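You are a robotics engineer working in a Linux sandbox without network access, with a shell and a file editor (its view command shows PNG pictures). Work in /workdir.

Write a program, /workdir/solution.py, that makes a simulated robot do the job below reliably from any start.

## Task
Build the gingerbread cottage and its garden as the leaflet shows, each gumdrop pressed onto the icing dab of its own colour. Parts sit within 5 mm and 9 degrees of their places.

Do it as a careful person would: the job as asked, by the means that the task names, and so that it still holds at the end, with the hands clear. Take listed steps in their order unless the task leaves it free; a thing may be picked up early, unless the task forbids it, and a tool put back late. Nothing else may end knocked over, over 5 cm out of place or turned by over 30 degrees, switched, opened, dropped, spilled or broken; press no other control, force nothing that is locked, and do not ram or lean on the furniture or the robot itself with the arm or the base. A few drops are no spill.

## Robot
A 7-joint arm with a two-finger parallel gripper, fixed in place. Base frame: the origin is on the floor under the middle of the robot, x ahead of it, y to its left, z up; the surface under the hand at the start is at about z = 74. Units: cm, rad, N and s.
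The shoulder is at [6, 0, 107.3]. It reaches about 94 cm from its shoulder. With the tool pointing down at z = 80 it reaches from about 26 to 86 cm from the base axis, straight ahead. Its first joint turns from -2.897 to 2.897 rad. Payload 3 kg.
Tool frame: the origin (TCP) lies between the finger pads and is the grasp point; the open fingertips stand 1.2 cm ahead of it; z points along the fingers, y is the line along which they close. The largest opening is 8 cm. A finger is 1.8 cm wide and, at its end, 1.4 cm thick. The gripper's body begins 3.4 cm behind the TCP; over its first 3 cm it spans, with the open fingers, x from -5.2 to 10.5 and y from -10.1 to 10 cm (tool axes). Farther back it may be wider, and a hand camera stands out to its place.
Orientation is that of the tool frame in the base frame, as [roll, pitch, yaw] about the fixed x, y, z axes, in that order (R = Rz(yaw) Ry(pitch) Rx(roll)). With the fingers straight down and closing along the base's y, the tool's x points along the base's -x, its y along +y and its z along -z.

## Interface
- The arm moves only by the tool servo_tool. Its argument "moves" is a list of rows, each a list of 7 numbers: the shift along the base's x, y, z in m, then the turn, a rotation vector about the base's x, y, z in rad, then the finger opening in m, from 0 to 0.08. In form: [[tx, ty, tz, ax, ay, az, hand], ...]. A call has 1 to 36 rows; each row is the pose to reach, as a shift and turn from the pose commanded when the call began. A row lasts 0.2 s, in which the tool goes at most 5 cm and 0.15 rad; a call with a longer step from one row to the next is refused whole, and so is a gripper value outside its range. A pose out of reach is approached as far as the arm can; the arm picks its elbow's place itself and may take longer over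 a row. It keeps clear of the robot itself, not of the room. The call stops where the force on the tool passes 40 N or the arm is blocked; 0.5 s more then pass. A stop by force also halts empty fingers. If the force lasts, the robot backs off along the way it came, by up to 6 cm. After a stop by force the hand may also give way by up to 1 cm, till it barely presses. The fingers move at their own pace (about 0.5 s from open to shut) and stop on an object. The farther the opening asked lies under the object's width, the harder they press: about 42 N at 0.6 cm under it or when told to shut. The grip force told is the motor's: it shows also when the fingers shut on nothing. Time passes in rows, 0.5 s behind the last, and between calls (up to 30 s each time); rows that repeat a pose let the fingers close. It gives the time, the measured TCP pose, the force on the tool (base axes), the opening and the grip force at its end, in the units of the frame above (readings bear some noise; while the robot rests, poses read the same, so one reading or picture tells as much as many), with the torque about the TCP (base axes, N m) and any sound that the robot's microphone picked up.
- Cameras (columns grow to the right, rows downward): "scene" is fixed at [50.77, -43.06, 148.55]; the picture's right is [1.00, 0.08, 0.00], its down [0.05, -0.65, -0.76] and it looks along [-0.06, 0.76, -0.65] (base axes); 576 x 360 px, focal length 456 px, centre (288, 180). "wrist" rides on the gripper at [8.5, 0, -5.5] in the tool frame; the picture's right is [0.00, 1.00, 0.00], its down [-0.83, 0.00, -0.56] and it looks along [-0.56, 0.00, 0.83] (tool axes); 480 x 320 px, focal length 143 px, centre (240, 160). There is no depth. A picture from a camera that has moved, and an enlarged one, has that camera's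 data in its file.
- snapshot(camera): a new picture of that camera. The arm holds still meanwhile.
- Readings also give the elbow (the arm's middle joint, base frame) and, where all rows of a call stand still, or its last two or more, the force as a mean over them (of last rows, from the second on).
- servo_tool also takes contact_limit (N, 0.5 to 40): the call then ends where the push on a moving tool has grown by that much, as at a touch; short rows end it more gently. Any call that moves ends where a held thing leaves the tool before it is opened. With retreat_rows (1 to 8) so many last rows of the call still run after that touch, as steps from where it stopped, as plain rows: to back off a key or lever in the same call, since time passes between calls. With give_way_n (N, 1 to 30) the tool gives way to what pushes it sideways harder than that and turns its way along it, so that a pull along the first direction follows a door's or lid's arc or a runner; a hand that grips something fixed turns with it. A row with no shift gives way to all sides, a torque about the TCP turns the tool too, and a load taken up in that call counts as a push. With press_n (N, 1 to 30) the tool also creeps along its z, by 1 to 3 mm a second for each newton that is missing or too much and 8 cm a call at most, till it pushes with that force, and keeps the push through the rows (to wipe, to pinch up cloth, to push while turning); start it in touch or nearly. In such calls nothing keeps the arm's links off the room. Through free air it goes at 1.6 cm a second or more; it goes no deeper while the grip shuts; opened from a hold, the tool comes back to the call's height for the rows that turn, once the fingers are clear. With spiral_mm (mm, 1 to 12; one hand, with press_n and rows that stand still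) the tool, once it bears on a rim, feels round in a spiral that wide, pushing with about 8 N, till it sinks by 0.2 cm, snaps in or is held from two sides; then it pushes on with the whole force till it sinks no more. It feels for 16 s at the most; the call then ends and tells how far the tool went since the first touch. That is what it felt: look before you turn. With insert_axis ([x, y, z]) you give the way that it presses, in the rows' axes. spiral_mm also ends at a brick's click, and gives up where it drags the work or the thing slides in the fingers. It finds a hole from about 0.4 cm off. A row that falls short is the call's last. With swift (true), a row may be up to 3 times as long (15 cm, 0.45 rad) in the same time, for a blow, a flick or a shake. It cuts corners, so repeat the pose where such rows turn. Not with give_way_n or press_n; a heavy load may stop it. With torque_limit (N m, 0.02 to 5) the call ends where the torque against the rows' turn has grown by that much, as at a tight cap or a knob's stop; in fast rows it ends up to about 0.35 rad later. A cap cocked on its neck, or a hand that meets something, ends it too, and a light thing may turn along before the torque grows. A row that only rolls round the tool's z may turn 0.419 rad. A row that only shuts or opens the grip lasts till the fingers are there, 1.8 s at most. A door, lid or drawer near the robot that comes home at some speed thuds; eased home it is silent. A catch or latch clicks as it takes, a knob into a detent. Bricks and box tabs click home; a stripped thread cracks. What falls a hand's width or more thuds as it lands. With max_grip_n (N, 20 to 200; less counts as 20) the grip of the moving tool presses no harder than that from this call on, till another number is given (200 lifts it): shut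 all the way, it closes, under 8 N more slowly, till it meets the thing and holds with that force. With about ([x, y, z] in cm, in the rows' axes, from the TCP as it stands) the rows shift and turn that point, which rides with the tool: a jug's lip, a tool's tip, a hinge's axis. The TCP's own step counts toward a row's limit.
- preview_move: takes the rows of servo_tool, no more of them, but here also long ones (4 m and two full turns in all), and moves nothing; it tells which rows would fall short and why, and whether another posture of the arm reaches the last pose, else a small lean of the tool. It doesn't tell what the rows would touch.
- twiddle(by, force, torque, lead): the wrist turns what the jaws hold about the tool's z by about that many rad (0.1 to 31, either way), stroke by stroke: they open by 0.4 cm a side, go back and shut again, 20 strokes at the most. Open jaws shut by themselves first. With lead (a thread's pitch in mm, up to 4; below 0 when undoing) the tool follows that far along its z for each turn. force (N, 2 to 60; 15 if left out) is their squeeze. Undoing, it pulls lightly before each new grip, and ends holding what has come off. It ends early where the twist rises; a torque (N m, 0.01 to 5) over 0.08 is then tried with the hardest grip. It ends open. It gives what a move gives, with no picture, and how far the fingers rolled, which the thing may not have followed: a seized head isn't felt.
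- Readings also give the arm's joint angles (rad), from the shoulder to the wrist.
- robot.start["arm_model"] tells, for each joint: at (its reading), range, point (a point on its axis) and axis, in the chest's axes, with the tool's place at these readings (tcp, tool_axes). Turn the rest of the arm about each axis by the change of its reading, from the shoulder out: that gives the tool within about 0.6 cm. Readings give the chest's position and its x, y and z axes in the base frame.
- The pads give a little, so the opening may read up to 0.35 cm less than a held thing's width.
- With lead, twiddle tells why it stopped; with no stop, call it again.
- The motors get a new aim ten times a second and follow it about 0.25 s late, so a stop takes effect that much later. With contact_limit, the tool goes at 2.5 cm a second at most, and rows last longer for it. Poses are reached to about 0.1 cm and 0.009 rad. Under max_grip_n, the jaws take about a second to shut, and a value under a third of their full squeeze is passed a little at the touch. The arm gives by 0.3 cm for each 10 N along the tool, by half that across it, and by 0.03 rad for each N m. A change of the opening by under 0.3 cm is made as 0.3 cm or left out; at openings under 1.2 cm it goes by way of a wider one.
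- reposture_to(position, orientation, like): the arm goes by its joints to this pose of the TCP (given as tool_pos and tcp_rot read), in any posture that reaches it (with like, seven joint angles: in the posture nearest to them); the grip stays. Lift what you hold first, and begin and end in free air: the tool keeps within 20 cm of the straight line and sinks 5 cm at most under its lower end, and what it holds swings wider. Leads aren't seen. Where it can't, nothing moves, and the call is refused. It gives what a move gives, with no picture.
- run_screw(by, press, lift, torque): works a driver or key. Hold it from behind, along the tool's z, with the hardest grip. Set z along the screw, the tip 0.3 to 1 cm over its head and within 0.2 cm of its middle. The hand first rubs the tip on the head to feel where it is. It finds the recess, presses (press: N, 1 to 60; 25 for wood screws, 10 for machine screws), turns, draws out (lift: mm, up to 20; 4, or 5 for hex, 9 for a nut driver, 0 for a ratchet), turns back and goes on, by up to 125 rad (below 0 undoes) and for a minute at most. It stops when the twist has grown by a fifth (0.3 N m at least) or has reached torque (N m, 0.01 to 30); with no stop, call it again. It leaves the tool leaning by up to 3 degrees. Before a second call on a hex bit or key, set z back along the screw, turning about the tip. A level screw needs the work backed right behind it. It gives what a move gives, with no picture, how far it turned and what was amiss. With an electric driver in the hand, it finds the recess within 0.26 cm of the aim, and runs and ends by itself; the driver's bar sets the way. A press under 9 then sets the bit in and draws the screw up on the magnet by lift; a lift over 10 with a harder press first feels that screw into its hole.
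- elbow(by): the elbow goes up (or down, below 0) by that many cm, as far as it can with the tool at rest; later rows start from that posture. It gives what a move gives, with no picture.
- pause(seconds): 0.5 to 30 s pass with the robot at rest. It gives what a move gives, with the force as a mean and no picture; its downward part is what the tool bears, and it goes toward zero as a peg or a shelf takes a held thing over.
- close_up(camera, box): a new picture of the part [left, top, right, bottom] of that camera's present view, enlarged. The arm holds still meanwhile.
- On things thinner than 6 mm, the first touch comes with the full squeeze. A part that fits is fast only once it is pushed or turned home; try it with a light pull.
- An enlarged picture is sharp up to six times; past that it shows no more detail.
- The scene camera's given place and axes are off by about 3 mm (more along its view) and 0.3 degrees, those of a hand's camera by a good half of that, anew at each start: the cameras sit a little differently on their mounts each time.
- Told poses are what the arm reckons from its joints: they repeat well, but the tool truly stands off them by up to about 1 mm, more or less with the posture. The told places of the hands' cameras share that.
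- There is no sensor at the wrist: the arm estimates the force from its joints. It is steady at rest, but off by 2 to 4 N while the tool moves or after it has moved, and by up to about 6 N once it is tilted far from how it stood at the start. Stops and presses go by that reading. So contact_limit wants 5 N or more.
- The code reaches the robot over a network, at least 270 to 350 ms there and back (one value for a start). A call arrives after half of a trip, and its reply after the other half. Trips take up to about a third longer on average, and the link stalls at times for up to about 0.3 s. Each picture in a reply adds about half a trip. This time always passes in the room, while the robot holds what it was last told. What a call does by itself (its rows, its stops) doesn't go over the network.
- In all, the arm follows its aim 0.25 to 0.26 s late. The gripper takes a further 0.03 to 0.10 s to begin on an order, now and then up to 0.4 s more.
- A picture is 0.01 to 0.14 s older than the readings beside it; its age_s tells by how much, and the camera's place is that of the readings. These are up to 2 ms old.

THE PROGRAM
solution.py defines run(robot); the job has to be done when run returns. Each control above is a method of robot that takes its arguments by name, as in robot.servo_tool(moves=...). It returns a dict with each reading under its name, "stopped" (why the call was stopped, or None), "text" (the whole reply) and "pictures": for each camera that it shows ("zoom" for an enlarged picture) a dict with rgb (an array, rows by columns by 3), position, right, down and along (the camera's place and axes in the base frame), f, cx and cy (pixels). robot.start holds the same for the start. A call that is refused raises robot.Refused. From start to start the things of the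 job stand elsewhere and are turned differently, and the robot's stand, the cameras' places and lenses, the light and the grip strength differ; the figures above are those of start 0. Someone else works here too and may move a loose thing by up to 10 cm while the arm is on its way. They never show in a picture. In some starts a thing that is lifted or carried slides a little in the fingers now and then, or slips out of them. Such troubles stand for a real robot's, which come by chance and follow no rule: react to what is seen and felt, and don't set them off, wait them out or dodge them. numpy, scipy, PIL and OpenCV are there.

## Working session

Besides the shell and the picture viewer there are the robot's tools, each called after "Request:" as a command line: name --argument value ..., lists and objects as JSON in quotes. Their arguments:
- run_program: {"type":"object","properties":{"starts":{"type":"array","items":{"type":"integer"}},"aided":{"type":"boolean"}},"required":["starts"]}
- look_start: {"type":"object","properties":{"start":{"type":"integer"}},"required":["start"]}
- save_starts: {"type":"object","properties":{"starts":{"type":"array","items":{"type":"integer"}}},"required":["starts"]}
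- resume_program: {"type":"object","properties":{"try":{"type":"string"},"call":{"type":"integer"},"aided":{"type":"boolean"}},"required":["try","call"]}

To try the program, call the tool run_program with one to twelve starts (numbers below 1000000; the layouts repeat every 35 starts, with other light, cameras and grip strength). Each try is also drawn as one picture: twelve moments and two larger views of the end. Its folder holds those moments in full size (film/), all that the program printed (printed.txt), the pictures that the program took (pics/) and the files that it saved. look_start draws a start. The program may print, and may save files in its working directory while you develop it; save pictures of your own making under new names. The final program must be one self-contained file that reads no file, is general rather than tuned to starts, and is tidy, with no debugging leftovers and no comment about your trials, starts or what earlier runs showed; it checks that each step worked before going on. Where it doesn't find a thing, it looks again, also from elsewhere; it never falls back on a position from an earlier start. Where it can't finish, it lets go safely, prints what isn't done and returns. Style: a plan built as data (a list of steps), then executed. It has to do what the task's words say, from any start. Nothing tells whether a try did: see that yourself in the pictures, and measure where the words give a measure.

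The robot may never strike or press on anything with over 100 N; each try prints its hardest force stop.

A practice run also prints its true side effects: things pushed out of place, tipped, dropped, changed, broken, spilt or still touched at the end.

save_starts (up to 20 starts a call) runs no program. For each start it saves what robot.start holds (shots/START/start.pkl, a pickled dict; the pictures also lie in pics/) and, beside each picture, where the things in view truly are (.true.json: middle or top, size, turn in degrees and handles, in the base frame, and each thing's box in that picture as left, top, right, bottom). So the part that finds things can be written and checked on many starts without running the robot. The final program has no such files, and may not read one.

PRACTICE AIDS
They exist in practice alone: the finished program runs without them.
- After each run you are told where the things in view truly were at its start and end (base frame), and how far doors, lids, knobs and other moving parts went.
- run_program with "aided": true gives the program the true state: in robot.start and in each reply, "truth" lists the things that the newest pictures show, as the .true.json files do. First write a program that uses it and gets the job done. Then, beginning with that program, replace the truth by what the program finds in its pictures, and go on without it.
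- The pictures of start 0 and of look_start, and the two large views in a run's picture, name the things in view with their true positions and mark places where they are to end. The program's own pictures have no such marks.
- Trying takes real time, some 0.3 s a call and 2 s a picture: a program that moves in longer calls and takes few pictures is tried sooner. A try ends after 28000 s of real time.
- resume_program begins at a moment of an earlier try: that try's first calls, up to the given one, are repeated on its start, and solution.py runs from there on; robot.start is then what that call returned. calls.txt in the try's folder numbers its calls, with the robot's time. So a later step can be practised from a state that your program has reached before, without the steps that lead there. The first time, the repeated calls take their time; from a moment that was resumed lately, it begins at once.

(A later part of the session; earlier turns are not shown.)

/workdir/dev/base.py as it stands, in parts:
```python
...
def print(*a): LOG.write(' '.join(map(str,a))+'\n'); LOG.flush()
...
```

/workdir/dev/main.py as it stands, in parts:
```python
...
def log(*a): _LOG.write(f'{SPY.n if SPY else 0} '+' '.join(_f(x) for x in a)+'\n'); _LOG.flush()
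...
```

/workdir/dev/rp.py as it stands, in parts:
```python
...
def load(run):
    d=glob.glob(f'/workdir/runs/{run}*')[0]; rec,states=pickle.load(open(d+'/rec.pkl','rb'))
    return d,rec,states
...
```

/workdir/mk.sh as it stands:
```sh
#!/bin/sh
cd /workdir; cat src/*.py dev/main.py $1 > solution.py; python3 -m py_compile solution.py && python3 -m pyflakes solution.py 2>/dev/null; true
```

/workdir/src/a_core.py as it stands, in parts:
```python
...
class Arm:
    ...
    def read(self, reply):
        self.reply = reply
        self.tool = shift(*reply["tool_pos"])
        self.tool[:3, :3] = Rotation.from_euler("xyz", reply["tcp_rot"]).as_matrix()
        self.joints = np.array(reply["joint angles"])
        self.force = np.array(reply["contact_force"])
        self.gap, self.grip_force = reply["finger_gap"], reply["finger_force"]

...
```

```bash
cd /workdir && cat > dev/slips.py <<'EOF'
import pickle,glob,numpy as np,sys
for d in sorted(sum((glob.glob(f'/workdir/runs/{r}*') for r in sys.argv[1:]),[])):
    try: rec,_=pickle.load(open(d+'/rec.pkl','rb'))
    except Exception: continue
    L=open(d+'/log.txt').read().split('\n'); cur=None; seen=-9
    for l in L:
        if '=== STEP' in l: cur=l.split('STEP')[1].split('clock')[0].strip()
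        if ' gripped ' in l: g=int(l.split()[0]); gf=l.split()[3]
        if 'STOP' in l and 'left the' in l or 'slipped' in l and 'trouble' in l:
            n=int(l.split()[0])
            if n-seen<4 or n>=len(rec): continue
            seen=n; k,kw,r=rec[n]; p=np.array(rec[g][2]['tool_pos'])
            rows=np.array(kw['moves']); row=int(l.split('row ')[1].split(':')[0]) if 'row ' in l else len(rows)
            key=cur.split()[-1] if 'gable' not in cur and 'tree' not in cur else cur
            aft=next((t for m in range(n,min(n+12,len(rec))) for t in rec[m][2].get('truth',[]) if key in t['name'] and np.linalg.norm(np.array(t['centre'][:2])-r['tool_pos'][:2])<9 and m>n+1),None)
            print(d[-12:],cur,gf,f'call +{n-g} row {row}/{len(rows)}','moved',np.round(np.array(r['tool_pos'])-p,1),'dt',round(r['clock']-rec[g][2]['clock'],1),aft and (aft['centre'],aft.get('tilt')),'|',open(d+'/printed.txt').read()[:70].strip())
EOF
python3 dev/slips.py 114 103 083 077 068 050 045 042 041 040 039 064 075; cat runs/114_start184/log.txt | awk '$1>=84 && $1<=100'
```

```text
039_start111 wall 5.7 call +18 row 1/1 moved [ -1.3 -24.9   1.3] dt 26.5 ([73.5, 8.7, 78.4], 0) | Stopped because the wall isn't where it should be. Not done: wall, doo
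039_start112 wall 6.3 call +1 row 4/4 moved [-0.  -0.   3.4] dt 1.5 ([24.8, 60.1, 78.2], 0) | Stopped because the wall isn't where it should be. Not done: wall, wal
039_start112 wall 7.0 call +19 row 1/1 moved [13.2 -5.   1.1] dt 31.1 None | Stopped because the wall isn't where it should be. Not done: wall, wal
039_start114 door 3.3 call +18 row 1/1 moved [-25.1  19.    1.2] dt 29.8 ([52.3, 44.1, 77.2], 64) | Stopped because the door isn't where it should be. Not done: door, for
040_start112 wall 6.6 call +22 row 2/2 moved [13.1 -4.6  2.4] dt 30.7 None | Stopped because the wall isn't where it should be. Not done: wall, wal
040_start113 wall 7.4 call +22 row 2/2 moved [  6.  -10.8   2.2] dt 31.8 None | Stopped because the wall isn't where it should be. Not done: wall, wal
041_start112 wall 6.7 call +1 row 4/4 moved [-0.   0.   3.5] dt 1.9 ([24.8, 60.1, 78.2], 0) | Stopped because the door isn't where it should be. Not done: door, for
041_start114 wall 3.6 call +1 row 4/4 moved [-0.1 -0.   3.5] dt 1.6 ([36.1, 62.8, 78.2], 0) | Stopped because the door isn't where it should be. Not done: door, for
042_start122 fence 5.2 call +1 row 4/4 moved [-0.  -0.1  3.4] dt 1.7 ([66.2, 35.6, 76.9], 0) | Stopped because the fence has shifted too far in the fingers. Not done
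045_start132 wall 4.5 call +2 row 13/15 moved [19.5 -9.9  5.5] dt 5.2 ([48.7, 46.4, 79.5], 1) | Stopped because the wall isn't where it should be. Not done: wall, wal
050_start133 wall 8.7 call +1 row 4/4 moved [ 0.  -0.   3.6] dt 1.8 ([44.5, 70.2, 78.3], 1) | Stopped because the fence can't be reached. Not done: fence, red gumdr
077_start142 fence 4.5 call +2 row 4/4 moved [0.  0.1 3.5] dt 2.3 ([70.8, 32.9, 76.9], 0) | 
077_start143 roof 12.3 call +1 row 4/4 moved [ 0.  -0.   3.5] dt 1.6 ([19.5, 74.2, 75.0], 0) | Stopped because the fence isn't where it should be. Not done: fence, r
077_start143 fence 7.8 call +3 row 17/36 moved [-6.6  1.   8.7] dt 6.4 ([70.4, 25.1, 76.1], 0) | Stopped because the fence isn't where it should be. Not done: fence, r
083_start157 window gable 8.4 call +30 row 1/1 moved [-0.9  3.7  2.4] dt 58.0 None | Stopped because something broke. Not done: window gable, doorway gable
103_start170 roof 11.6 call +2 row 4/23 moved [ 0.  -0.  11.8] dt 3.5 ([8.4, 54.8, 75.0], 0) | 
103_start175 pointed tree 7.6 call +2 row 4/4 moved [-0.  -0.   3.5] dt 2.3 ([78.1, 25.7, 79.1], 0) | 
85 refit window gable 1.0 [-0.003 -0.06 0.009] [0.001 0.001 -0.002]
89 gripped 0.61 4.8
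90 off [-0.031 -0.054 0.003] [-0.001 0.004 -0.001]
92 STOP stopped in row 4: the held thing left the tool; the commanded pose is now the measured one [0.8, 0.4, 1.4]
92 trouble the arm was stopped on its way (stopped in row 4: the held thing left the tool; the commanded pose is now the measured one)
97 spot big rack 0.345 [0.0 0.25 0.001]
99 spot big rack 0.442 [0.0 0.0 0.001]
99 refit big rack 0.774 [-0.03 -0.015 -0.001] [0.0 0.0 0.005]Traceback (most recent call last):
  File "/workdir/dev/slips.py", line 12, in <module>
    seen=n; k,kw,r=rec[n]; p=np.array(rec[g][2]['tool_pos'])
                                      ~~~^^^
IndexError: list index out of range
```

```bash
cd /workdir && ./mk.sh; cat dev/sum.py
```

```text
import sys,glob,re
for d in sorted(glob.glob(f'/workdir/runs/{sys.argv[1]}*')):
    o=d.split('/')[-1]+':'; P=None
    for l in open(d+'/log.txt'):
        w=l.split()
        if len(w)<2 or not w[0].isdigit(): continue
        n=w[0]
        if w[1]=='===': o+=f' |{n} '+''.join(x[:3] for x in w[3:w.index('clock')][:1])+' '
        elif w[1]=='stage': o+=('s' if w[2]=='None' else 'S')+(f'{float(w[3]):.2f}'[1:] if float(w[3])>.15 else '')
        elif w[1]=='entry': o+='e'
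        elif w[1]=='slid': o+=f'~{float(w[3]):.1f}'
        elif w[1]=='pinch': o+='P' if float(w[2])>.52 else ''
        elif w[1]=='gauge': o+=('G' if w[2]!='None' else '')+(f'g{float(w[3]):.2f}' if abs(float(w[3]))>.1 else '')
        elif w[1]=='sight' and w[2]=='False': o+='B'
        elif w[1]=='inspect':
            if float(w[2])>.22 or float(w[3])>.06: o+=f'({float(w[2]):.2f} r{float(w[3]):.2f})'
        elif w[1]=='trouble': o+=f'<{n} '+' '.join(w[2:])[:70].replace('the ','')+'>'
        elif w[1]=='SOUND': o+=f'!' if 'snap' in l else f'<{n} {l.strip().split("SOUND")[1][-40:]}>'
        elif w[1]=='press': P=l
        elif w[1]=='STOP' and 'as much as was asked' not in l: o+=f'<{n} STOP {l.split(":")[1][:32] if ":" in l else l[:50]}>'
        elif w[1]=='EXC': o+=' EXC '+[x for x in open(d+'/log.txt').read().split('EXC')[1].split('\n') if x.strip()][-2][-80:]
        elif w[1]=='END': o+=f' END {n}'
    p=open(d+'/printed.txt').read().strip()
    print(o+('\n   PRINTED: '+p[-300:] if p else ''))
```

Request:
run_program --starts '[182,185,179,181,184,187,161,163,164,165,166,190]' --aided true

```text
start 182: the program ran to its end; ended at 885 s after 444 calls; force stops 0; side effects: none; picture: runs/137_start182/film.png
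truly, at the start (base frame, cm): iced cake board middle [42.8, 43.3, 75.1], turned -51.0 degrees; gingerbread side wall middle [24.8, 60.1, 78.2], turned 39.0 degrees; doorway gable middle [20.1, 66.0, 79.7], turned 39.0 degrees; gingerbread roof panel middle [-1.6, 68.9, 75.0], turned -123.0 degrees; gingerbread fence middle [67.7, 30.5, 76.9], turned 41.0 degrees; gingerbread side wall middle [27.2, 57.1, 78.2], turned 39.0 degrees; window gable middle [22.4, 63.0, 79.7], turned 39.0 degrees; gingerbread roof panel middle [13.4, 79.7, 75.0], turned -24.0 degrees; gingerbread fence middle [70.1, 27.8, 76.9], turned 41.0 degrees; forked tree half middle [77.2, 19.6, 78.8], turned 41.0 degrees; pointed tree half middle [74.8, 22.4, 79.1], turned 41.0 degrees; red gingerbread door middle [72.5, 25.1, 77.3], turned 41.0 degrees; wafer roll middle [77.1, 8.7, 74.7], turned 158.0 degrees; red gumdrop middle [69.1, 3.1, 75.0], turned -178.0 degrees; yellow gumdrop middle [37.1, 25.6, 75.0], turned -160.0 degrees; green gumdrop middle [56.9, 13.6, 75.5], turned -89.0 degrees
truly, at the end (base frame, cm): iced cake board middle [42.9, 43.3, 75.1], turned -50.0 degrees; gingerbread side wall middle [45.5, 45.8, 78.4], turned -140.0 degrees; doorway gable middle [39.1, 46.0, 80.9], turned -50.0 degrees; gingerbread roof panel middle [45.3, 45.8, 83.9], turned -50.0 degrees; gingerbread fence middle [36.4, 36.3, 77.1], turned 130.0 degrees; gingerbread side wall middle [40.1, 52.3, 78.4], turned 40.0 degrees; window gable middle [46.5, 52.1, 80.9], turned 130.0 degrees; gingerbread roof panel middle [40.1, 52.1, 83.9], turned -50.0 degrees; gingerbread fence middle [29.3, 44.9, 77.1], turned 130.0 degrees; forked tree half middle [52.8, 39.9, 79.0], turned 130.0 degrees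; pointed tree half middle [52.8, 39.8, 80.3], turned 40.0 degrees; red gingerbread door middle [36.4, 45.8, 77.5], turned -140.0 degrees; wafer roll middle [42.8, 49.0, 86.6], turned 130.0 degrees; red gumdrop middle [40.5, 38.0, 77.2], turned -155.0 degrees; yellow gumdrop middle [45.1, 36.0, 77.2], turned 165.0 degrees; green gumdrop middle [41.5, 32.4, 77.2], turned -169.0 degrees

start 185: the program ran to its end; ended at 933 s after 448 calls; force stops 0; side effects: none; picture: runs/137_start185/film.png
truly, at the start (base frame, cm): iced cake board middle [52.9, -3.9, 75.1], turned 15.0 degrees; gingerbread side wall middle [65.4, 21.4, 78.2], turned 11.0 degrees; doorway gable middle [63.9, 28.8, 79.7], turned 11.0 degrees; gingerbread roof panel middle [47.5, 44.9, 75.0], turned 154.0 degrees; gingerbread fence middle [62.9, -31.6, 76.9], turned 5.0 degrees; gingerbread side wall middle [66.1, 17.7, 78.2], turned 11.0 degrees; window gable middle [64.6, 25.1, 79.7], turned 11.0 degrees; gingerbread roof panel middle [44.7, 24.3, 75.0], turned -116.0 degrees; gingerbread fence middle [63.2, -35.2, 76.9], turned 5.0 degrees; forked tree half middle [64.0, -45.9, 78.8], turned 5.0 degrees; pointed tree half middle [63.8, -42.3, 79.1], turned 5.0 degrees; red gingerbread door middle [63.5, -38.7, 77.3], turned 5.0 degrees; wafer roll middle [39.2, -29.3, 74.7], turned -167.0 degrees; red gumdrop middle [51.2, -26.9, 75.5], turned -154.0 degrees; yellow gumdrop middle [77.1, -31.1, 75.0], turned -33.0 degrees; green gumdrop middle [72.3, -24.5, 75.0], turned 178.0 degrees
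truly, at the end (base frame, cm): iced cake board middle [52.9, -3.9, 75.1], turned 15.0 degrees; doorway gable middle [49.0, -6.4, 80.9], turned 15.0 degrees; gingerbread roof panel middle [43.8, -2.8, 83.9], turned -165.0 degrees; gingerbread fence middle [56.6, -12.7, 77.1], turned -165.0 degrees; gingerbread side wall middle [43.6, -2.8, 78.4], turned -75.0 degrees; gingerbread roof panel middle [51.6, -0.6, 83.9], turned 15.0 degrees; gingerbread fence middle [45.6, -15.7, 77.1], turned 15.0 degrees; forked tree half middle [60.3, 3.8, 79.0], turned -165.0 degrees; pointed tree half middle [60.3, 3.7, 80.3], turned 104.0 degrees; red gingerbread door middle [47.9, -8.7, 77.5], turned 105.0 degrees; wafer roll middle [47.8, -1.8, 86.6], turned 15.0 degrees; red gumdrop middle [56.7, -8.3, 77.2], turned 86.0 degrees; yellow gumdrop middle [60.5, -5.0, 77.2], turned 102.0 degrees; green gumdrop middle [62.2, -9.7, 77.2], turned 148.0 degrees; purple gumdrop middle [65.5, -5.9, 77.2], turned 53.0 degrees; leaflet middle [87.8, -2.9, 87.3], turned -93.0 degrees

start 179: the program ran to its end; ended at 951 s after 447 calls; force stops 0; side effects: none; picture: runs/137_start179/film.png
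truly, at the start (base frame, cm): iced cake board middle [50.1, 36.3, 75.1], turned -42.0 degrees; gingerbread side wall middle [38.7, 62.1, 78.2], turned 64.0 degrees; doorway gable middle [31.8, 65.5, 79.7], turned 64.0 degrees; gingerbread roof panel middle [22.6, 48.0, 75.0], turned 160.0 degrees; gingerbread fence middle [71.4, 26.8, 76.9], turned 53.0 degrees; gingerbread side wall middle [42.1, 60.5, 78.2], turned 64.0 degrees; window gable middle [35.2, 63.8, 79.7], turned 64.0 degrees; gingerbread roof panel middle [25.5, 77.7, 75.0], turned -52.0 degrees; gingerbread fence middle [74.3, 24.6, 76.9], turned 53.0 degrees; forked tree half middle [82.9, 18.0, 78.8], turned 53.0 degrees; pointed tree half middle [80.0, 20.2, 79.1], turned 53.0 degrees; red gingerbread door middle [77.2, 22.4, 77.3], turned 53.0 degrees; wafer roll middle [62.1, 1.1, 74.7], turned -13.0 degrees; red gumdrop middle [67.6, 14.8, 75.5], turned 154.0 degrees; yellow gumdrop middle [74.2, 6.9, 75.0], turned 21.0 degrees; green gumdrop middle [77.9, 1.0, 75.0], turned -113.0 degrees
truly, at the end (base frame, cm): iced cake board middle [50.1, 36.3, 75.1], turned -42.0 degrees; gingerbread side wall middle [52.2, 39.1, 78.4], turned -132.0 degrees; doorway gable middle [45.9, 38.4, 80.9], turned -42.0 degrees; gingerbread roof panel middle [52.1, 39.2, 83.9], turned 138.0 degrees; gingerbread fence middle [44.6, 28.5, 77.1], turned 138.0 degrees; gingerbread side wall middle [46.0, 44.8, 78.4], turned -132.0 degrees; gingerbread roof panel middle [46.1, 44.6, 83.9], turned -42.0 degrees; gingerbread fence middle [36.2, 36.0, 77.1], turned 138.0 degrees; forked tree half middle [60.5, 34.3, 79.0], turned 138.0 degrees; pointed tree half middle [60.6, 34.3, 80.3], turned -132.0 degrees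; red gingerbread door middle [43.3, 37.9, 77.5], turned -132.0 degrees; wafer roll middle [49.1, 42.0, 86.6], turned -42.0 degrees; red gumdrop middle [48.5, 30.8, 77.2], turned -52.0 degrees; yellow gumdrop middle [53.3, 29.4, 77.2], turned 9.0 degrees; green gumdrop middle [50.3, 25.3, 77.2], turned -50.0 degrees; purple gumdrop middle [55.2, 24.7, 77.2], turned -90.0 degrees

start 181: the program ran to its end; ended at 1004 s after 477 calls; force stops 0; side effects: none; picture: runs/137_start181/film.png
truly, at the start (base frame, cm): iced cake board middle [70.0, 0.0, 75.1], turned -90.0 degrees; gingerbread side wall middle [74.9, 25.5, 78.2], turned -2.0 degrees; doorway gable middle [75.1, 33.1, 79.7], turned -2.0 degrees; gingerbread roof panel middle [57.9, 25.5, 75.0], turned -130.0 degrees; gingerbread fence middle [77.9, -20.6, 76.9], turned -3.0 degrees; gingerbread side wall middle [74.8, 21.7, 78.2], turned -2.0 degrees; window gable middle [75.0, 29.3, 79.7], turned -2.0 degrees; gingerbread roof panel middle [61.5, 51.3, 75.0], turned 39.0 degrees; gingerbread fence middle [77.7, -24.2, 76.9], turned -3.0 degrees; forked tree half middle [77.2, -35.0, 78.8], turned -3.0 degrees; pointed tree half middle [77.4, -31.4, 79.1], turned -3.0 degrees; red gingerbread door middle [77.6, -27.8, 77.3], turned -3.0 degrees; wafer roll middle [58.7, -18.9, 74.7], turned 99.0 degrees; red gumdrop middle [62.9, -30.2, 75.5], turned -71.0 degrees; yellow gumdrop middle [61.5, -39.4, 75.5], turned -123.0 degrees; green gumdrop middle [69.7, -24.8, 75.5], turned -116.0 degrees
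truly, at the end (base frame, cm): iced cake board middle [70.1, 0.0, 75.1], turned -90.0 degrees; gingerbread side wall middle [73.5, 0.3, 78.4], turned 0.0 degrees; doorway gable middle [68.8, 4.5, 80.9], turned -90.0 degrees; gingerbread roof panel middle [73.5, 0.5, 83.9], turned -90.0 degrees; gingerbread fence middle [60.6, -1.2, 77.1], turned -90.0 degrees; gingerbread side wall middle [73.5, 8.7, 78.4], turned 0.0 degrees; window gable middle [78.3, 4.5, 80.9], turned 90.0 degrees; gingerbread roof panel middle [73.5, 8.6, 83.9], turned 90.0 degrees; gingerbread fence middle [60.5, 10.0, 77.1], turned -90.0 degrees; forked tree half middle [75.6, -8.9, 79.0], turned 90.0 degrees; pointed tree half middle [75.6, -8.9, 80.3], turned -180.0 degrees; red gingerbread door middle [66.7, 6.1, 77.5], turned 0.0 degrees; wafer roll middle [73.6, 4.5, 86.6], turned -90.0 degrees; red gumdrop middle [64.9, -2.5, 77.2], turned -56.0 degrees; yellow gumdrop middle [67.1, -7.0, 77.2], turned -48.0 degrees; green gumdrop middle [62.1, -7.5, 77.2], turned -116.0 degrees

start 184: the program ran to its end; ended at 672 s after 329 calls; force stops 0; side effects: none; picture: runs/137_start184/film.png
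truly, at the start (base frame, cm): iced cake board middle [49.2, 38.4, 75.1], turned -140.0 degrees; gingerbread side wall middle [36.0, 62.7, 78.2], turned 12.0 degrees; doorway gable middle [34.4, 70.2, 79.7], turned 12.0 degrees; gingerbread roof panel middle [24.6, 45.1, 75.0], turned 49.0 degrees; gingerbread fence middle [71.2, 31.5, 76.9], turned 42.0 degrees; gingerbread side wall middle [36.8, 59.0, 78.2], turned 12.0 degrees; window gable middle [35.2, 66.5, 79.7], turned 12.0 degrees; gingerbread roof panel middle [11.3, 70.8, 75.0], turned 83.0 degrees; gingerbread fence middle [73.6, 28.8, 76.9], turned 42.0 degrees; forked tree half middle [80.8, 20.7, 78.8], turned 42.0 degrees; pointed tree half middle [78.4, 23.4, 79.1], turned 42.0 degrees; red gingerbread door middle [76.0, 26.1, 77.3], turned 42.0 degrees; wafer roll middle [76.1, 5.2, 75.0], turned -175.0 degrees; red gumdrop middle [72.1, 16.8, 75.5], turned 9.0 degrees; yellow gumdrop middle [83.4, 29.6, 75.0], turned 139.0 degrees; green gumdrop middle [86.5, 12.9, 75.0], turned 75.0 degrees
truly, at the end (base frame, cm): iced cake board middle [49.2, 38.3, 75.1], turned -140.0 degrees; gingerbread side wall middle [51.7, 35.8, 78.4], turned 130.0 degrees; gingerbread roof panel middle [58.0, 41.2, 83.9], turned -140.0 degrees; gingerbread fence middle [71.3, 31.4, 76.9], turned 42.0 degrees; gingerbread side wall middle [58.2, 41.2, 78.4], turned -50.0 degrees; window gable middle [58.0, 34.8, 80.9], turned 40.0 degrees; gingerbread roof panel middle [51.8, 35.9, 83.9], turned 40.0 degrees; gingerbread fence middle [73.7, 28.8, 76.9], turned 42.0 degrees; forked tree half middle [79.5, 22.0, 79.1], turned 42.0 degrees; pointed tree half middle [78.2, 23.7, 79.1], turned 42.0 degrees; wafer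 roll middle [54.9, 38.5, 86.6], turned -140.0 degrees; red gumdrop middle [72.1, 16.8, 75.5], turned 9.0 degrees; yellow gumdrop middle [83.4, 29.6, 75.0], turned 139.0 degrees; green gumdrop middle [86.5, 12.9, 75.0], turned 75.0 degrees; purple gumdrop middle [56.8, 13.8, 75.0], turned -100.0 degrees; blue sweet tile middle [68.5, 15.0, 74.5], turned -39.0 degrees
Stopped because the forked tree isn't where it should be. Not done: forked tree, pointed tree, fence, fence, red gumdrop, yellow gumdrop, green gumdrop, purple gumdrop.

start 187: the program ran to its end; ended at 970 s after 459 calls; force stops 0; side effects: none; picture: runs/137_start187/film.png
truly, at the start (base frame, cm): iced cake board middle [39.7, 46.5, 75.1], turned 145.0 degrees; gingerbread side wall middle [21.6, 71.5, 78.2], turned 28.0 degrees; doorway gable middle [18.0, 78.3, 79.7], turned 28.0 degrees; gingerbread roof panel middle [10.4, 56.2, 75.0], turned 41.0 degrees; gingerbread fence middle [60.6, 34.1, 76.9], turned 44.0 degrees; gingerbread side wall middle [23.3, 68.2, 78.2], turned 28.0 degrees; window gable middle [19.8, 74.9, 79.7], turned 28.0 degrees; gingerbread roof panel middle [-2.4, 71.9, 75.0], turned -119.0 degrees; gingerbread fence middle [63.1, 31.5, 76.9], turned 44.0 degrees; forked tree half middle [70.6, 23.7, 78.8], turned 44.0 degrees; pointed tree half middle [68.1, 26.3, 79.1], turned 44.0 degrees; red gingerbread door middle [65.6, 28.9, 77.3], turned 44.0 degrees; wafer roll middle [57.3, 20.7, 75.2], turned 160.0 degrees; red gumdrop middle [44.8, 17.8, 75.0], turned 19.0 degrees; yellow gumdrop middle [66.8, 44.2, 75.0], turned 106.0 degrees; green gumdrop middle [64.1, 3.7, 75.0], turned 91.0 degrees
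truly, at the end (base frame, cm): iced cake board middle [39.7, 46.5, 75.1], turned 145.0 degrees; gingerbread side wall middle [38.0, 43.5, 78.4], turned -125.0 degrees; doorway gable middle [44.1, 45.0, 80.9], turned 145.0 degrees; gingerbread roof panel middle [38.1, 43.5, 83.9], turned -35.0 degrees; gingerbread fence middle [44.2, 55.0, 77.1], turned 145.0 degrees; gingerbread roof panel middle [44.8, 39.0, 83.9], turned -35.0 degrees; gingerbread fence middle [53.3, 48.6, 77.1], turned 145.0 degrees; forked tree half middle [29.1, 47.2, 79.0], turned 145.0 degrees; pointed tree half middle [29.1, 47.1, 80.3], turned 55.0 degrees; red gingerbread door middle [46.6, 45.8, 77.5], turned 55.0 degrees; wafer roll middle [41.4, 41.1, 86.6], turned -35.0 degrees; red gumdrop middle [40.6, 52.2, 77.2], turned -77.0 degrees; yellow gumdrop middle [35.7, 53.0, 77.2], turned -17.0 degrees; green gumdrop middle [38.1, 57.4, 77.2], turned -22.0 degrees; purple gumdrop middle [33.2, 57.4, 77.2], turned 155.0 degrees; wide slotted block middle [20.7, 73.2, 75.0], turned -62.0 degrees

start 161: the program ran to its end; ended at 1057 s after 518 calls; force stops 0; side effects: none; picture: runs/137_start161/film.png
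truly, at the start (base frame, cm): iced cake board middle [54.6, 42.7, 75.1], turned -49.0 degrees; gingerbread side wall middle [40.7, 66.6, 78.2], turned 37.0 degrees; doorway gable middle [36.1, 72.7, 79.7], turned 37.0 degrees; gingerbread roof panel middle [28.5, 51.8, 75.0], turned -36.0 degrees; gingerbread fence middle [78.2, 33.3, 76.9], turned 33.0 degrees; gingerbread side wall middle [43.0, 63.6, 78.2], turned 37.0 degrees; window gable middle [38.4, 69.6, 79.7], turned 37.0 degrees; gingerbread roof panel middle [9.3, 67.2, 75.0], turned 99.0 degrees; gingerbread fence middle [80.1, 30.3, 76.9], turned 33.0 degrees; forked tree half middle [86.0, 21.2, 78.8], turned 33.0 degrees; pointed tree half middle [84.0, 24.3, 79.1], turned 33.0 degrees; red gingerbread door middle [82.1, 27.3, 77.3], turned 33.0 degrees; wafer roll middle [71.3, 0.2, 74.7], turned 0.0 degrees; red gumdrop middle [67.7, 15.0, 75.3], turned -131.0 degrees; yellow gumdrop middle [41.1, 31.9, 75.0], turned -5.0 degrees; green gumdrop middle [60.1, 19.2, 75.0], turned 58.0 degrees
truly, at the end (base frame, cm): iced cake board middle [54.6, 42.8, 75.1], turned -49.0 degrees; gingerbread side wall middle [57.1, 45.4, 78.4], turned 41.0 degrees; doorway gable middle [50.7, 45.4, 80.9], turned 131.0 degrees; gingerbread roof panel middle [57.0, 45.5, 83.9], turned -49.0 degrees; gingerbread fence middle [48.3, 35.6, 77.1], turned 131.0 degrees; gingerbread side wall middle [51.6, 51.7, 78.4], turned 41.0 degrees; window gable middle [57.9, 51.6, 80.9], turned -49.0 degrees; gingerbread roof panel middle [51.6, 51.5, 83.9], turned -49.0 degrees; gingerbread fence middle [41.0, 44.1, 77.1], turned -49.0 degrees; forked tree half middle [64.7, 39.6, 79.0], turned 131.0 degrees; pointed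 tree half middle [64.7, 39.6, 80.3], turned -139.0 degrees; red gingerbread door middle [48.1, 45.2, 77.5], turned 41.0 degrees; wafer roll middle [54.1, 48.3, 86.6], turned 131.0 degrees; red gumdrop middle [52.4, 37.5, 77.2], turned -133.0 degrees; yellow gumdrop middle [57.0, 35.6, 77.2], turned 51.0 degrees; green gumdrop middle [53.5, 31.9, 77.2], turned -22.0 degrees

start 163: the program ran to its end; ended at 224 s after 114 calls; force stops 0; side effects: gb gable0 broken; picture: runs/137_start163/film.png
truly, at the start (base frame, cm): iced cake board middle [48.7, 44.6, 75.1], turned -48.0 degrees; gingerbread side wall middle [35.7, 67.6, 78.2], turned 23.0 degrees; doorway gable middle [32.8, 74.6, 79.7], turned 23.0 degrees; gingerbread roof panel middle [22.4, 55.3, 75.0], turned 21.0 degrees; gingerbread fence middle [74.7, 39.5, 76.9], turned 26.0 degrees; gingerbread side wall middle [37.2, 64.1, 78.2], turned 23.0 degrees; window gable middle [34.2, 71.1, 79.7], turned 23.0 degrees; gingerbread roof panel middle [16.1, 82.7, 75.0], turned -71.0 degrees; gingerbread fence middle [76.3, 36.2, 76.9], turned 26.0 degrees; forked tree half middle [81.1, 26.5, 78.8], turned 26.0 degrees; pointed tree half middle [79.5, 29.8, 79.1], turned 26.0 degrees; red gingerbread door middle [77.9, 33.0, 77.3], turned 26.0 degrees; wafer roll middle [41.4, 25.8, 74.7], turned -130.0 degrees; red gumdrop middle [55.2, 24.1, 75.0], turned 162.0 degrees; yellow gumdrop middle [28.2, 40.3, 75.0], turned -168.0 degrees; green gumdrop middle [57.8, 15.7, 75.0], turned 34.0 degrees
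truly, at the end (base frame, cm): iced cake board middle [48.7, 44.6, 75.1], turned -48.0 degrees; gingerbread side wall middle [51.1, 47.1, 78.4], turned 42.0 degrees; doorway gable middle [290.3, -1732.4, -5995.1], turned 23.0 degrees; gingerbread roof panel middle [22.4, 55.3, 75.0], turned 21.0 degrees; gingerbread fence middle [74.7, 39.5, 76.9], turned 26.0 degrees; gingerbread side wall middle [45.4, 53.3, 78.4], turned 42.0 degrees; window gable middle [51.8, 53.4, 80.9], turned 132.0 degrees; gingerbread roof panel middle [16.1, 82.7, 75.0], turned -71.0 degrees; gingerbread fence middle [76.3, 36.2, 76.9], turned 26.0 degrees; forked tree half middle [81.1, 26.5, 78.8], turned 26.0 degrees; pointed tree half middle [79.5, 29.8, 79.1], turned 26.0 degrees; red gingerbread door middle [77.9, 33.0, 77.3], turned 26.0 degrees; wafer roll middle [41.4, 25.8, 74.7], turned -130.0 degrees; red gumdrop middle [55.2, 24.1, 75.0], turned 162.0 degrees; yellow gumdrop middle [28.2, 40.3, 75.0], turned -168.0 degrees; green gumdrop middle [57.8, 15.7, 75.0], turned 34.0 degrees
Stopped because something broke. Not done: doorway gable, door, roof, roof, wafer, forked tree, pointed tree, fence, fence, red gumdrop, yellow gumdrop, green gumdrop, purple gumdrop.

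start 164: the program ran to its end; ended at 388 s after 186 calls; force stops 0; side effects: none; picture: runs/137_start164/film.png
truly, at the start (base frame, cm): iced cake board middle [38.0, 57.0, 75.1], turned 55.0 degrees; gingerbread side wall middle [23.3, 74.1, 78.2], turned 45.0 degrees; doorway gable middle [17.9, 79.4, 79.7], turned 45.0 degrees; gingerbread roof panel middle [10.0, 61.2, 75.0], turned 126.0 degrees; gingerbread fence middle [60.7, 40.5, 76.9], turned 55.0 degrees; gingerbread side wall middle [26.0, 71.4, 78.2], turned 45.0 degrees; window gable middle [20.6, 76.8, 79.7], turned 45.0 degrees; gingerbread roof panel middle [6.8, 83.7, 75.0], turned 108.0 degrees; gingerbread fence middle [63.7, 38.4, 76.9], turned 55.0 degrees; forked tree half middle [72.5, 32.3, 78.8], turned 55.0 degrees; pointed tree half middle [69.6, 34.3, 79.1], turned 55.0 degrees; red gingerbread door middle [66.6, 36.4, 77.3], turned 55.0 degrees; wafer roll middle [58.4, 45.8, 74.7], turned -47.0 degrees; red gumdrop middle [73.7, 41.5, 75.0], turned -132.0 degrees; yellow gumdrop middle [41.4, 25.1, 75.0], turned -97.0 degrees; green gumdrop middle [42.9, 33.1, 75.0], turned 60.0 degrees
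truly, at the end (base frame, cm): iced cake board middle [38.0, 57.0, 75.1], turned 55.0 degrees; gingerbread side wall middle [34.9, 58.8, 78.4], turned 146.0 degrees; doorway gable middle [36.4, 52.7, 80.9], turned 55.0 degrees; gingerbread roof panel middle [10.0, 61.2, 75.0], turned 126.0 degrees; gingerbread fence middle [60.7, 40.5, 76.9], turned 55.0 degrees; gingerbread side wall middle [30.1, 51.9, 78.4], turned 146.0 degrees; window gable middle [28.5, 58.1, 80.9], turned 55.0 degrees; gingerbread roof panel middle [6.8, 83.7, 75.0], turned 108.0 degrees; gingerbread fence middle [63.7, 38.4, 76.9], turned 55.0 degrees; forked tree half middle [72.5, 32.3, 78.8], turned 55.0 degrees; pointed tree half middle [69.6, 34.3, 79.1], turned 55.0 degrees; red gingerbread door middle [39.3, 51.2, 76.3], turned -44.0 degrees; wafer roll middle [58.4, 45.8, 74.7], turned -47.0 degrees; red gumdrop middle [73.7, 41.5, 75.0], turned -132.0 degrees; yellow gumdrop middle [41.4, 25.1, 75.0], turned -97.0 degrees; green gumdrop middle [42.9, 33.1, 75.0], turned 60.0 degrees
Stopped because the door isn't where it should be. Not done: door, roof, roof, wafer, forked tree, pointed tree, fence, fence, red gumdrop, yellow gumdrop, green gumdrop, purple gumdrop.

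start 165: the program ran to its end; ended at 176 s after 89 calls; force stops 0; side effects: gb gable1 broken; picture: runs/137_start165/film.png
truly, at the start (base frame, cm): iced cake board middle [46.6, 54.2, 75.1], turned -39.0 degrees; gingerbread side wall middle [28.7, 70.6, 78.2], turned 47.0 degrees; doorway gable middle [23.2, 75.9, 79.7], turned 47.0 degrees; gingerbread roof panel middle [15.0, 58.2, 75.0], turned 57.0 degrees; gingerbread fence middle [63.2, 41.2, 76.9], turned 58.0 degrees; gingerbread side wall middle [31.5, 68.0, 78.2], turned 47.0 degrees; window gable middle [26.0, 73.3, 79.7], turned 47.0 degrees; gingerbread roof panel middle [7.0, 73.7, 75.0], turned -53.0 degrees; gingerbread fence middle [66.3, 39.3, 76.9], turned 58.0 degrees; forked tree half middle [75.5, 33.6, 78.8], turned 58.0 degrees; pointed tree half middle [72.4, 35.5, 79.1], turned 58.0 degrees; red gingerbread door middle [69.4, 37.4, 77.3], turned 58.0 degrees; wafer roll middle [63.5, 9.3, 74.7], turned -89.0 degrees; red gumdrop middle [37.4, 34.5, 75.0], turned -15.0 degrees; yellow gumdrop middle [29.6, 37.8, 75.0], turned -78.0 degrees; green gumdrop middle [55.6, 35.0, 75.5], turned 47.0 degrees
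truly, at the end (base frame, cm): iced cake board middle [46.6, 54.2, 75.1], turned -39.0 degrees; gingerbread side wall middle [48.5, 57.0, 78.4], turned 51.0 degrees; doorway gable middle [23.2, 75.9, 79.7], turned 47.0 degrees; gingerbread roof panel middle [15.0, 58.2, 75.0], turned 57.0 degrees; gingerbread fence middle [63.2, 41.2, 76.9], turned 58.0 degrees; gingerbread side wall middle [42.0, 62.3, 78.4], turned 51.0 degrees; window gable middle [3.5, -2011.7, -5995.1], turned 47.0 degrees; gingerbread roof panel middle [7.0, 73.7, 75.0], turned -53.0 degrees; gingerbread fence middle [66.3, 39.3, 76.9], turned 58.0 degrees; forked tree half middle [75.5, 33.6, 78.8], turned 58.0 degrees; pointed tree half middle [72.4, 35.5, 79.1], turned 58.0 degrees; red gingerbread door middle [69.4, 37.4, 77.3], turned 58.0 degrees; wafer roll middle [63.5, 9.3, 74.7], turned -89.0 degrees; red gumdrop middle [37.4, 34.5, 75.0], turned -15.0 degrees; yellow gumdrop middle [29.6, 37.8, 75.0], turned -78.0 degrees; green gumdrop middle [55.6, 35.0, 75.5], turned 47.0 degrees
Stopped because something broke. Not done: window gable, doorway gable, door, roof, roof, wafer, forked tree, pointed tree, fence, fence, red gumdrop, yellow gumdrop, green gumdrop, purple gumdrop.

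start 166: the program ran to its end; ended at 1145 s after 547 calls; force stops 0; side effects: none; picture: runs/137_start166/film.png
truly, at the start (base frame, cm): iced cake board middle [46.8, 31.6, 75.1], turned 46.0 degrees; gingerbread side wall middle [33.9, 53.1, 78.2], turned 54.0 degrees; doorway gable middle [27.7, 57.5, 79.7], turned 54.0 degrees; gingerbread roof panel middle [20.4, 40.4, 75.0], turned 82.0 degrees; gingerbread fence middle [64.0, 24.8, 76.9], turned 46.0 degrees; gingerbread side wall middle [37.0, 50.9, 78.2], turned 54.0 degrees; window gable middle [30.8, 55.3, 79.7], turned 54.0 degrees; gingerbread roof panel middle [19.3, 66.7, 75.0], turned 9.0 degrees; gingerbread fence middle [66.6, 22.3, 76.9], turned 46.0 degrees; forked tree half middle [74.4, 14.8, 78.8], turned 46.0 degrees; pointed tree half middle [71.8, 17.3, 79.1], turned 46.0 degrees; red gingerbread door middle [69.2, 19.8, 77.3], turned 46.0 degrees; wafer roll middle [52.8, 2.3, 74.7], turned 110.0 degrees; red gumdrop middle [63.8, 12.9, 75.5], turned 71.0 degrees; yellow gumdrop middle [59.7, 15.9, 75.5], turned 91.0 degrees; green gumdrop middle [78.9, 9.2, 75.0], turned 172.0 degrees
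truly, at the end (base frame, cm): iced cake board middle [46.8, 31.6, 75.1], turned 46.0 degrees; doorway gable middle [44.6, 27.4, 80.9], turned 46.0 degrees; gingerbread roof panel middle [38.3, 27.8, 83.9], turned 46.0 degrees; gingerbread fence middle [54.5, 25.8, 77.1], turned 46.0 degrees; window gable middle [37.7, 34.0, 80.9], turned -134.0 degrees; gingerbread roof panel middle [43.9, 33.6, 83.9], turned -134.0 degrees; gingerbread fence middle [46.6, 17.7, 77.1], turned 46.0 degrees; forked tree half middle [49.1, 41.9, 79.0], turned -134.0 degrees; pointed tree half middle [49.2, 41.9, 80.3], turned 136.0 degrees; wafer roll middle [41.1, 30.7, 86.6], turned 46.0 degrees; red gumdrop middle [52.2, 29.7, 77.2], turned 58.0 degrees; yellow gumdrop middle [53.8, 34.5, 77.2], turned 64.0 degrees; green gumdrop middle [57.7, 31.4, 77.2], turned -156.0 degrees; purple gumdrop middle [58.6, 36.3, 77.2], turned 31.0 degrees; narrow slotted block middle [69.2, 19.7, 75.0], turned -42.0 degrees; blue sweet tile middle [62.8, 9.8, 74.5], turned -46.0 degrees

start 190: the program ran to its end; ended at 632 s after 309 calls; force stops 0; side effects: gb fence0 broken; picture: runs/137_start190/film.png
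truly, at the start (base frame, cm): iced cake board middle [36.5, 42.6, 75.1], turned 116.0 degrees; gingerbread side wall middle [24.0, 67.2, 78.2], turned 45.0 degrees; doorway gable middle [18.6, 72.6, 79.7], turned 45.0 degrees; gingerbread roof panel middle [12.0, 58.5, 75.0], turned 41.0 degrees; gingerbread fence middle [59.3, 35.5, 76.9], turned 45.0 degrees; gingerbread side wall middle [26.7, 64.6, 78.2], turned 45.0 degrees; window gable middle [21.3, 69.9, 79.7], turned 45.0 degrees; gingerbread roof panel middle [3.3, 77.4, 75.0], turned -100.0 degrees; gingerbread fence middle [61.8, 33.0, 76.9], turned 45.0 degrees; forked tree half middle [69.4, 25.3, 78.8], turned 45.0 degrees; pointed tree half middle [66.9, 27.9, 79.1], turned 45.0 degrees; red gingerbread door middle [64.3, 30.4, 77.3], turned 45.0 degrees; wafer roll middle [74.2, 14.5, 74.7], turned -41.0 degrees; red gumdrop middle [64.2, 13.8, 75.0], turned 164.0 degrees; yellow gumdrop middle [57.7, 13.2, 75.3], turned -112.0 degrees; green gumdrop middle [67.8, 38.5, 75.0], turned -53.0 degrees
truly, at the end (base frame, cm): iced cake board middle [36.5, 42.6, 75.1], turned 116.0 degrees; gingerbread roof panel middle [33.6, 40.7, 83.9], turned -64.0 degrees; gingerbread fence middle [141.4, -1873.8, -5997.9], turned 45.0 degrees; window gable middle [31.1, 35.0, 80.9], turned 116.0 degrees; gingerbread roof panel middle [37.2, 33.4, 83.9], turned 116.0 degrees; gingerbread fence middle [49.4, 37.6, 77.1], turned 115.0 degrees; forked tree half middle [27.7, 48.2, 79.0], turned 116.0 degrees; pointed tree half middle [27.7, 48.2, 80.3], turned -154.0 degrees; wafer roll middle [35.4, 37.0, 86.6], turned -64.0 degrees; red gumdrop middle [64.2, 13.8, 75.0], turned 164.0 degrees; yellow gumdrop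 middle [57.7, 13.2, 75.3], turned -112.0 degrees; green gumdrop middle [67.8, 38.5, 75.0], turned -53.0 degrees; purple gumdrop middle [49.3, 17.8, 75.0], turned -171.0 degrees; blue sweet tile middle [56.4, 22.4, 74.5], turned -45.0 degrees; narrow slotted block middle [64.3, 30.4, 75.0], turned -45.0 degrees
Stopped because something broke. Not done: fence, red gumdrop, yellow gumdrop, green gumdrop, purple gumdrop.
```

```bash
cd /workdir; python3 dev/sum.py 137
```

```text
137_start161: |17 wal es |46 wal es |75 win es |98 doo es |120 doo Gg0.16eS.36<150 door doesn't go into its place>es |195 roo es.33 |216 roo es |235 waf es(0.32 r0.01) |255 for es |285 poi es |308 fen es |337 fen es |367 red es.41(0.27 r0.02)<399 red gumdrop doesn't snap on>es! |430 yel eS! |460 gre es! |490 pur es! END 518
137_start163: |19 wal es |49 wal es |78 win es |100 doo <110  heard: crash><112 fingers missed doorway gable> END 114
   PRINTED: Stopped because something broke. Not done: doorway gable, door, roof, roof, wafer, forked tree, pointed tree, fence, fence, red gumdrop, yellow gumdrop, green gumdrop, purple gumdrop.
137_start164: |19 wal g0.11es |49 wal es |80 win es |103 doo es |127 doo <142 STOP  the held thing left the tool; t><145 door has slipped out of fingers><154 door isn't where it should be><163 door isn't where it should be><170 door isn't where it should be><177 door isn't where it should be><184 door isn't where it should be> END 186
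   PRINTED: Stopped because the door isn't where it should be. Not done: door, roof, roof, wafer, forked tree, pointed tree, fence, fence, red gumdrop, yellow gumdrop, green gumdrop, purple gumdrop.
137_start165: |17 wal es |46 wal es |75 win <85  heard: crash><87 fingers missed window gable> END 89
   PRINTED: Stopped because something broke. Not done: window gable, doorway gable, door, roof, roof, wafer, forked tree, pointed tree, fence, fence, red gumdrop, yellow gumdrop, green gumdrop, purple gumdrop.
137_start166: |17 wal es |50 wal es |81 win es |107 doo ees |132 doo es |166 roo ~0.4~0.4es |189 roo <195 roof has been moved>ees |221 waf es |242 for es |274 poi <286 STOP  the held thing left the tool; t><286 pointed tree has slipped out of fingers>eS.12<310 pointed tree doesn't go into its place>ees |358 fen es |387 fen <399 STOP  the held thing left the tool; t><399 fence has slipped out of fingers>g0.14es |433 red es! |460 yel ~0.2~0.2es! |489 gre eS.25! |517 pur eS! END 547
137_start179: |17 wal es |47 wal es |79 win es |104 doo es |126 doo es |159 roo es |180 roo es |202 waf es |224 for es |253 poi es |276 fen es |305 fen es |338 red es.16! |365 yel es! |393 gre es! |420 pur eS! END 447
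137_start181: |19 wal es |48 wal es |77 win es |99 doo es |121 doo es |156 roo ees |180 roo es |199 waf es |219 for es |248 poi es |271 fen es<297 fence doesn't go into its place>g0.11es |337 fen es |367 red es! |393 yel es! |421 gre es! |450 pur eS! END 477
137_start182: |19 wal es |49 wal es |80 win es |103 doo es |125 doo es |162 roo es |182 roo es |201 waf <206 wafer has been moved>es |226 for es |255 poi es |277 fen es |306 fen es |335 red eS! |361 yel es! |388 gre es! |414 pur es! END 444
137_start184: |17 wal es |47 wal es |78 win es |101 doo es |123 doo g0.27es.32<152 door doesn't go into its place>es |195 roo es |214 roo es |234 waf es |256 for es<282 forked tree doesn't go into its place><297 forked tree isn't where it should be><306 forked tree isn't where it should be><313 forked tree isn't where it should be><320 forked tree isn't where it should be><327 forked tree isn't where it should be> END 329
   PRINTED: Stopped because the forked tree isn't where it should be. Not done: forked tree, pointed tree, fence, fence, red gumdrop, yellow gumdrop, green gumdrop, purple gumdrop.
137_start185: |21 wal es |51 wal es |82 win es |105 doo es |127 doo es |160 roo es |179 roo ~0.5~0.5es |199 waf <206 wafer has been moved>es |226 for es |258 poi es |280 fen es |311 fen es |341 red eS! |367 yel es! |392 gre es! |419 pur es! END 448
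137_start187: |19 wal es |49 wal es |80 win es |105 doo es |127 doo es |159 roo es |179 roo es |199 waf <208 fingers met something beside wafer>es |230 for es |259 poi ~0.3e~0.3es |284 fen es |315 fen es |347 red es! |373 yel ~0.1es! |401 gre es! |430 pur es! END 459
137_start190: |19 wal es |49 wal es |79 win es |101 doo es |126 doo es |156 roo es |175 roo ~0.4~0.4es |195 waf es |214 for es |243 poi es |265 fen es |294 fen <305  heard: crash><307 fingers missed fence> END 309
   PRINTED: Stopped because something broke. Not done: fence, red gumdrop, yellow gumdrop, green gumdrop, purple gumdrop.
```

```bash
cd /workdir && cat > dev/calls.py <<'EOF'
import pickle,glob,sys,numpy as np
d=glob.glob(f'/workdir/runs/{sys.argv[1]}*')[0]; a,b=map(int,sys.argv[2].split('-')); key=sys.argv[3] if len(sys.argv)>3 else None
rec,_=pickle.load(open(d+'/rec.pkl','rb')); L=[l for l in open(d+'/log.txt') if l.split() and l.split()[0].isdigit()]; last=None
for n in range(a,min(b+1,len(rec))):
    k,kw,r=rec[n]
    if k!='close_up': print(n,f"{len(kw.get('moves',[]))}r",'lim' if 'contact_limit' in kw else '',round(kw.get('moves',[[0]*7])[-1][6]*100,2),'t',r.get('clock'),r.get('tool_pos'),r.get('contact_force'),r.get('finger_gap'),r.get('finger_force'))
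    if key:
        T=[(t['centre'],t['yaw'],t.get('tilt')) for t in r.get('truth',[]) if key in t['name']]
        if T!=last and T: print('      truth',*T); last=T
    for l in L:
        if int(l.split()[0])==n: print('    #',l.strip()[len(str(n)):][:150])
EOF
python3 dev/calls.py 137_start163 104-111; python3 dev/calls.py 137_start165 80-86;  python3 dev/calls.py 137_start190 300-306; for s in 163 165 190; do grep gripped runs/137_start$s/log.txt | awk '{printf "%s/%s ",$3,$4}'; echo; done
```

```text
104 1r  1.5 t 205.9 [40.93, 66.95, 96.2] [1.1, -1.1, -2.7] 1.52 0.1
105 15r  1.5 t 209.7 [32.79, 74.61, 87.42] [0.3, 0.1, -0.3] 1.52 0.1
    #  refit doorway gable 0.963 [-0.067 0.173 0.004] [0.012 0.0 -0.006]
107 2r  1.5 t 211.4 [32.88, 74.61, 85.82] [1.0, 0.2, -0.4] 1.52 0.0
108 5r lim 1.5 t 213.3 [32.94, 74.49, 83.77] [1.2, 0.4, -2.0] 1.52 0.1
109 1r  1.0 t 214.5 [32.96, 74.54, 83.8] [-0.3, 0.0, -2.1] 1.0 0.1
110 2r  0.49 t 216.2 [32.96, 74.54, 83.8] [-0.3, -0.2, -2.2] 0.67 22.3
    #  SOUND heard: crash
    #  gripped 0.67 22.3
111 1r  1.5 t 217.4 [32.96, 74.54, 83.81] [-0.2, -0.1, -2.1] 1.48 0.0
80 18r  1.5 t 161.3 [25.88, 73.33, 87.27] [-0.6, -0.3, 0.7] 1.5 0.1
    #  refit window gable 0.97 [-0.087 0.075 0.005] [0.001 0.0 -0.001]
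82 2r  1.5 t 163.3 [26.04, 73.31, 85.85] [-1.2, 0.1, 0.3] 1.5 0.1
83 5r lim 1.5 t 165.1 [25.99, 73.31, 83.8] [-0.6, -0.4, 0.2] 1.5 0.0
84 1r  1.0 t 166.3 [25.98, 73.31, 83.82] [-0.4, -0.4, 0.3] 0.99 0.0
85 2r  0.49 t 167.6 [25.98, 73.31, 83.8] [-0.5, -0.4, 0.0] 0.41 0.0
    #  SOUND heard: crash
    #  gripped 0.41 0.0
86 1r  1.5 t 168.6 [25.98, 73.31, 83.81] [-0.5, -0.4, 0.2] 1.5 0.0
300 13r  1.5 t 618.9 [59.81, 36.33, 81.49] [2.8, -0.6, -0.4] 1.5 0.0
    #  refit fence 1.0 [0.026 0.025 -0.002] [0.001 -0.0 -0.001]
302 2r  1.5 t 620.5 [59.87, 36.28, 80.05] [3.0, 1.4, -1.1] 1.5 0.1
303 5r lim 1.5 t 622.3 [59.85, 36.35, 78.06] [0.0, 0.9, -0.6] 1.5 0.1
304 1r  1.0 t 623.5 [59.86, 36.37, 78.04] [0.3, 1.1, -1.9] 1.01 0.0
305 2r  0.49 t 625.1 [59.85, 36.37, 78.03] [0.2, 1.1, -1.8] 0.73 21.1
    #  SOUND heard: crash
    #  gripped 0.73 21.1
306 1r  1.5 t 626.3 [59.85, 36.37, 78.03] [0.3, 1.3, -2.1] 1.54 0.1
0.59/4.7 0.59/5.0 0.59/4.8 0.67/22.3 
0.6/5.5 0.6/5.3 0.41/0.0 
0.59/5.5 0.59/4.6 0.59/5.7 0.59/5.0 0.59/4.9 1.65/8.3 1.68/7.7 1.36/4.8 0.59/5.0 0.59/4.9 0.59/5.2 0.73/21.1 
```

```bash
cd /workdir && cat > dev/x_seq.py <<'EOF'
"""x_seq.py 'proc': solution.py that sends the calls a>b>c (rows a,b; zN shift) and prints gap/force/time"""
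import sys
open('/workdir/solution.py','w').write('''
def run(robot):
    t=[robot.start['clock']]; out=''; sign=1
    for s in %r.split('>'):
        dz=0; name=s
        if 'z' in s: s,g=s.split('z'); sign*=-1; dz=float(g)*sign
        v=[float(x) for x in s.split(',')]
        r=robot.servo_tool(moves=[[0,0,dz/100*(k+1)/len(v),0,0,0,o/100] for k,o in enumerate(v)])
        out+=f"{name}:{r['finger_gap']}/{r['finger_force']}/{r['clock']-t[0]:.1f}"+('X ' if 'crash' in r['text'] else ' '); t[0]=r['clock']
    print(out)
'''%sys.argv[1])
EOF
python3 dev/x_seq.py '1.5>1.0>.42,.49>1.5>1.0>.42,.49>1.5>1.0>.42,.49>1.5>1.0>.42,.49'; grep -c . runs/137_start163/calls.txt; sed -n 107,111p runs/137_start163/calls.txt
```

```text
114
107 211.4 s servo_tool
108 213.3 s servo_tool
109 214.5 s servo_tool
110 216.2 s servo_tool
111 217.4 s servo_tool
```

Request:
resume_program --try "137_start163" --call 109 --aided true

```text
start 163: the program ran to its end; ended at 229 s after 12 calls; force stops 0; side effects: gb gable0 broken; picture: runs/138_start163/film.png
truly, at the start (base frame, cm): iced cake board middle [48.7, 44.6, 75.1], turned -48.0 degrees; gingerbread side wall middle [35.7, 67.6, 78.2], turned 23.0 degrees; doorway gable middle [32.8, 74.6, 79.7], turned 23.0 degrees; gingerbread roof panel middle [22.4, 55.3, 75.0], turned 21.0 degrees; gingerbread fence middle [74.7, 39.5, 76.9], turned 26.0 degrees; gingerbread side wall middle [37.2, 64.1, 78.2], turned 23.0 degrees; window gable middle [34.2, 71.1, 79.7], turned 23.0 degrees; gingerbread roof panel middle [16.1, 82.7, 75.0], turned -71.0 degrees; gingerbread fence middle [76.3, 36.2, 76.9], turned 26.0 degrees; forked tree half middle [81.1, 26.5, 78.8], turned 26.0 degrees; pointed tree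 half middle [79.5, 29.8, 79.1], turned 26.0 degrees; red gingerbread door middle [77.9, 33.0, 77.3], turned 26.0 degrees; wafer roll middle [41.4, 25.8, 74.7], turned -130.0 degrees; red gumdrop middle [55.2, 24.1, 75.0], turned 162.0 degrees; yellow gumdrop middle [28.2, 40.3, 75.0], turned -168.0 degrees; green gumdrop middle [57.8, 15.7, 75.0], turned 34.0 degrees
truly, at the end (base frame, cm): iced cake board middle [48.7, 44.6, 75.1], turned -48.0 degrees; gingerbread side wall middle [51.1, 47.1, 78.4], turned 42.0 degrees; doorway gable middle [290.3, -1732.4, -5995.1], turned 23.0 degrees; gingerbread fence middle [74.7, 39.5, 76.9], turned 26.0 degrees; gingerbread side wall middle [45.4, 53.3, 78.4], turned 42.0 degrees; window gable middle [51.8, 53.4, 80.9], turned 132.0 degrees; gingerbread roof panel middle [16.1, 82.7, 75.0], turned -71.0 degrees; gingerbread fence middle [76.3, 36.2, 76.9], turned 26.0 degrees; forked tree half middle [81.1, 26.5, 78.8], turned 26.0 degrees; pointed tree half middle [79.5, 29.8, 79.1], turned 26.0 degrees; red gingerbread door middle [77.9, 33.0, 77.3], turned 26.0 degrees; wafer roll middle [41.4, 25.8, 74.7], turned -130.0 degrees; red gumdrop middle [55.2, 24.1, 75.0], turned 162.0 degrees; green gumdrop middle [57.8, 15.7, 75.0], turned 34.0 degrees; purple gumdrop middle [69.2, 28.5, 75.5], turned -56.0 degrees; wide slotted block middle [35.0, 69.4, 75.0], turned -68.0 degrees
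1.5:1.52/0.1/1.3 1.0:1.0/0.0/1.0 .42,.49:0.67/22.0/1.6X 1.5:1.48/0.1/1.3 1.0:0.96/0.0/1.1 .42,.49:0.52/0.0/1.4 1.5:1.52/0.0/1.2 1.0:1.04/0.1/1.0 .42,.49:0.44/0.1/1.2 1.5:1.55/0.0/1.1 1.0:1.04/0.0/1.2 .42,.49:0.48/0.1/1.4
```

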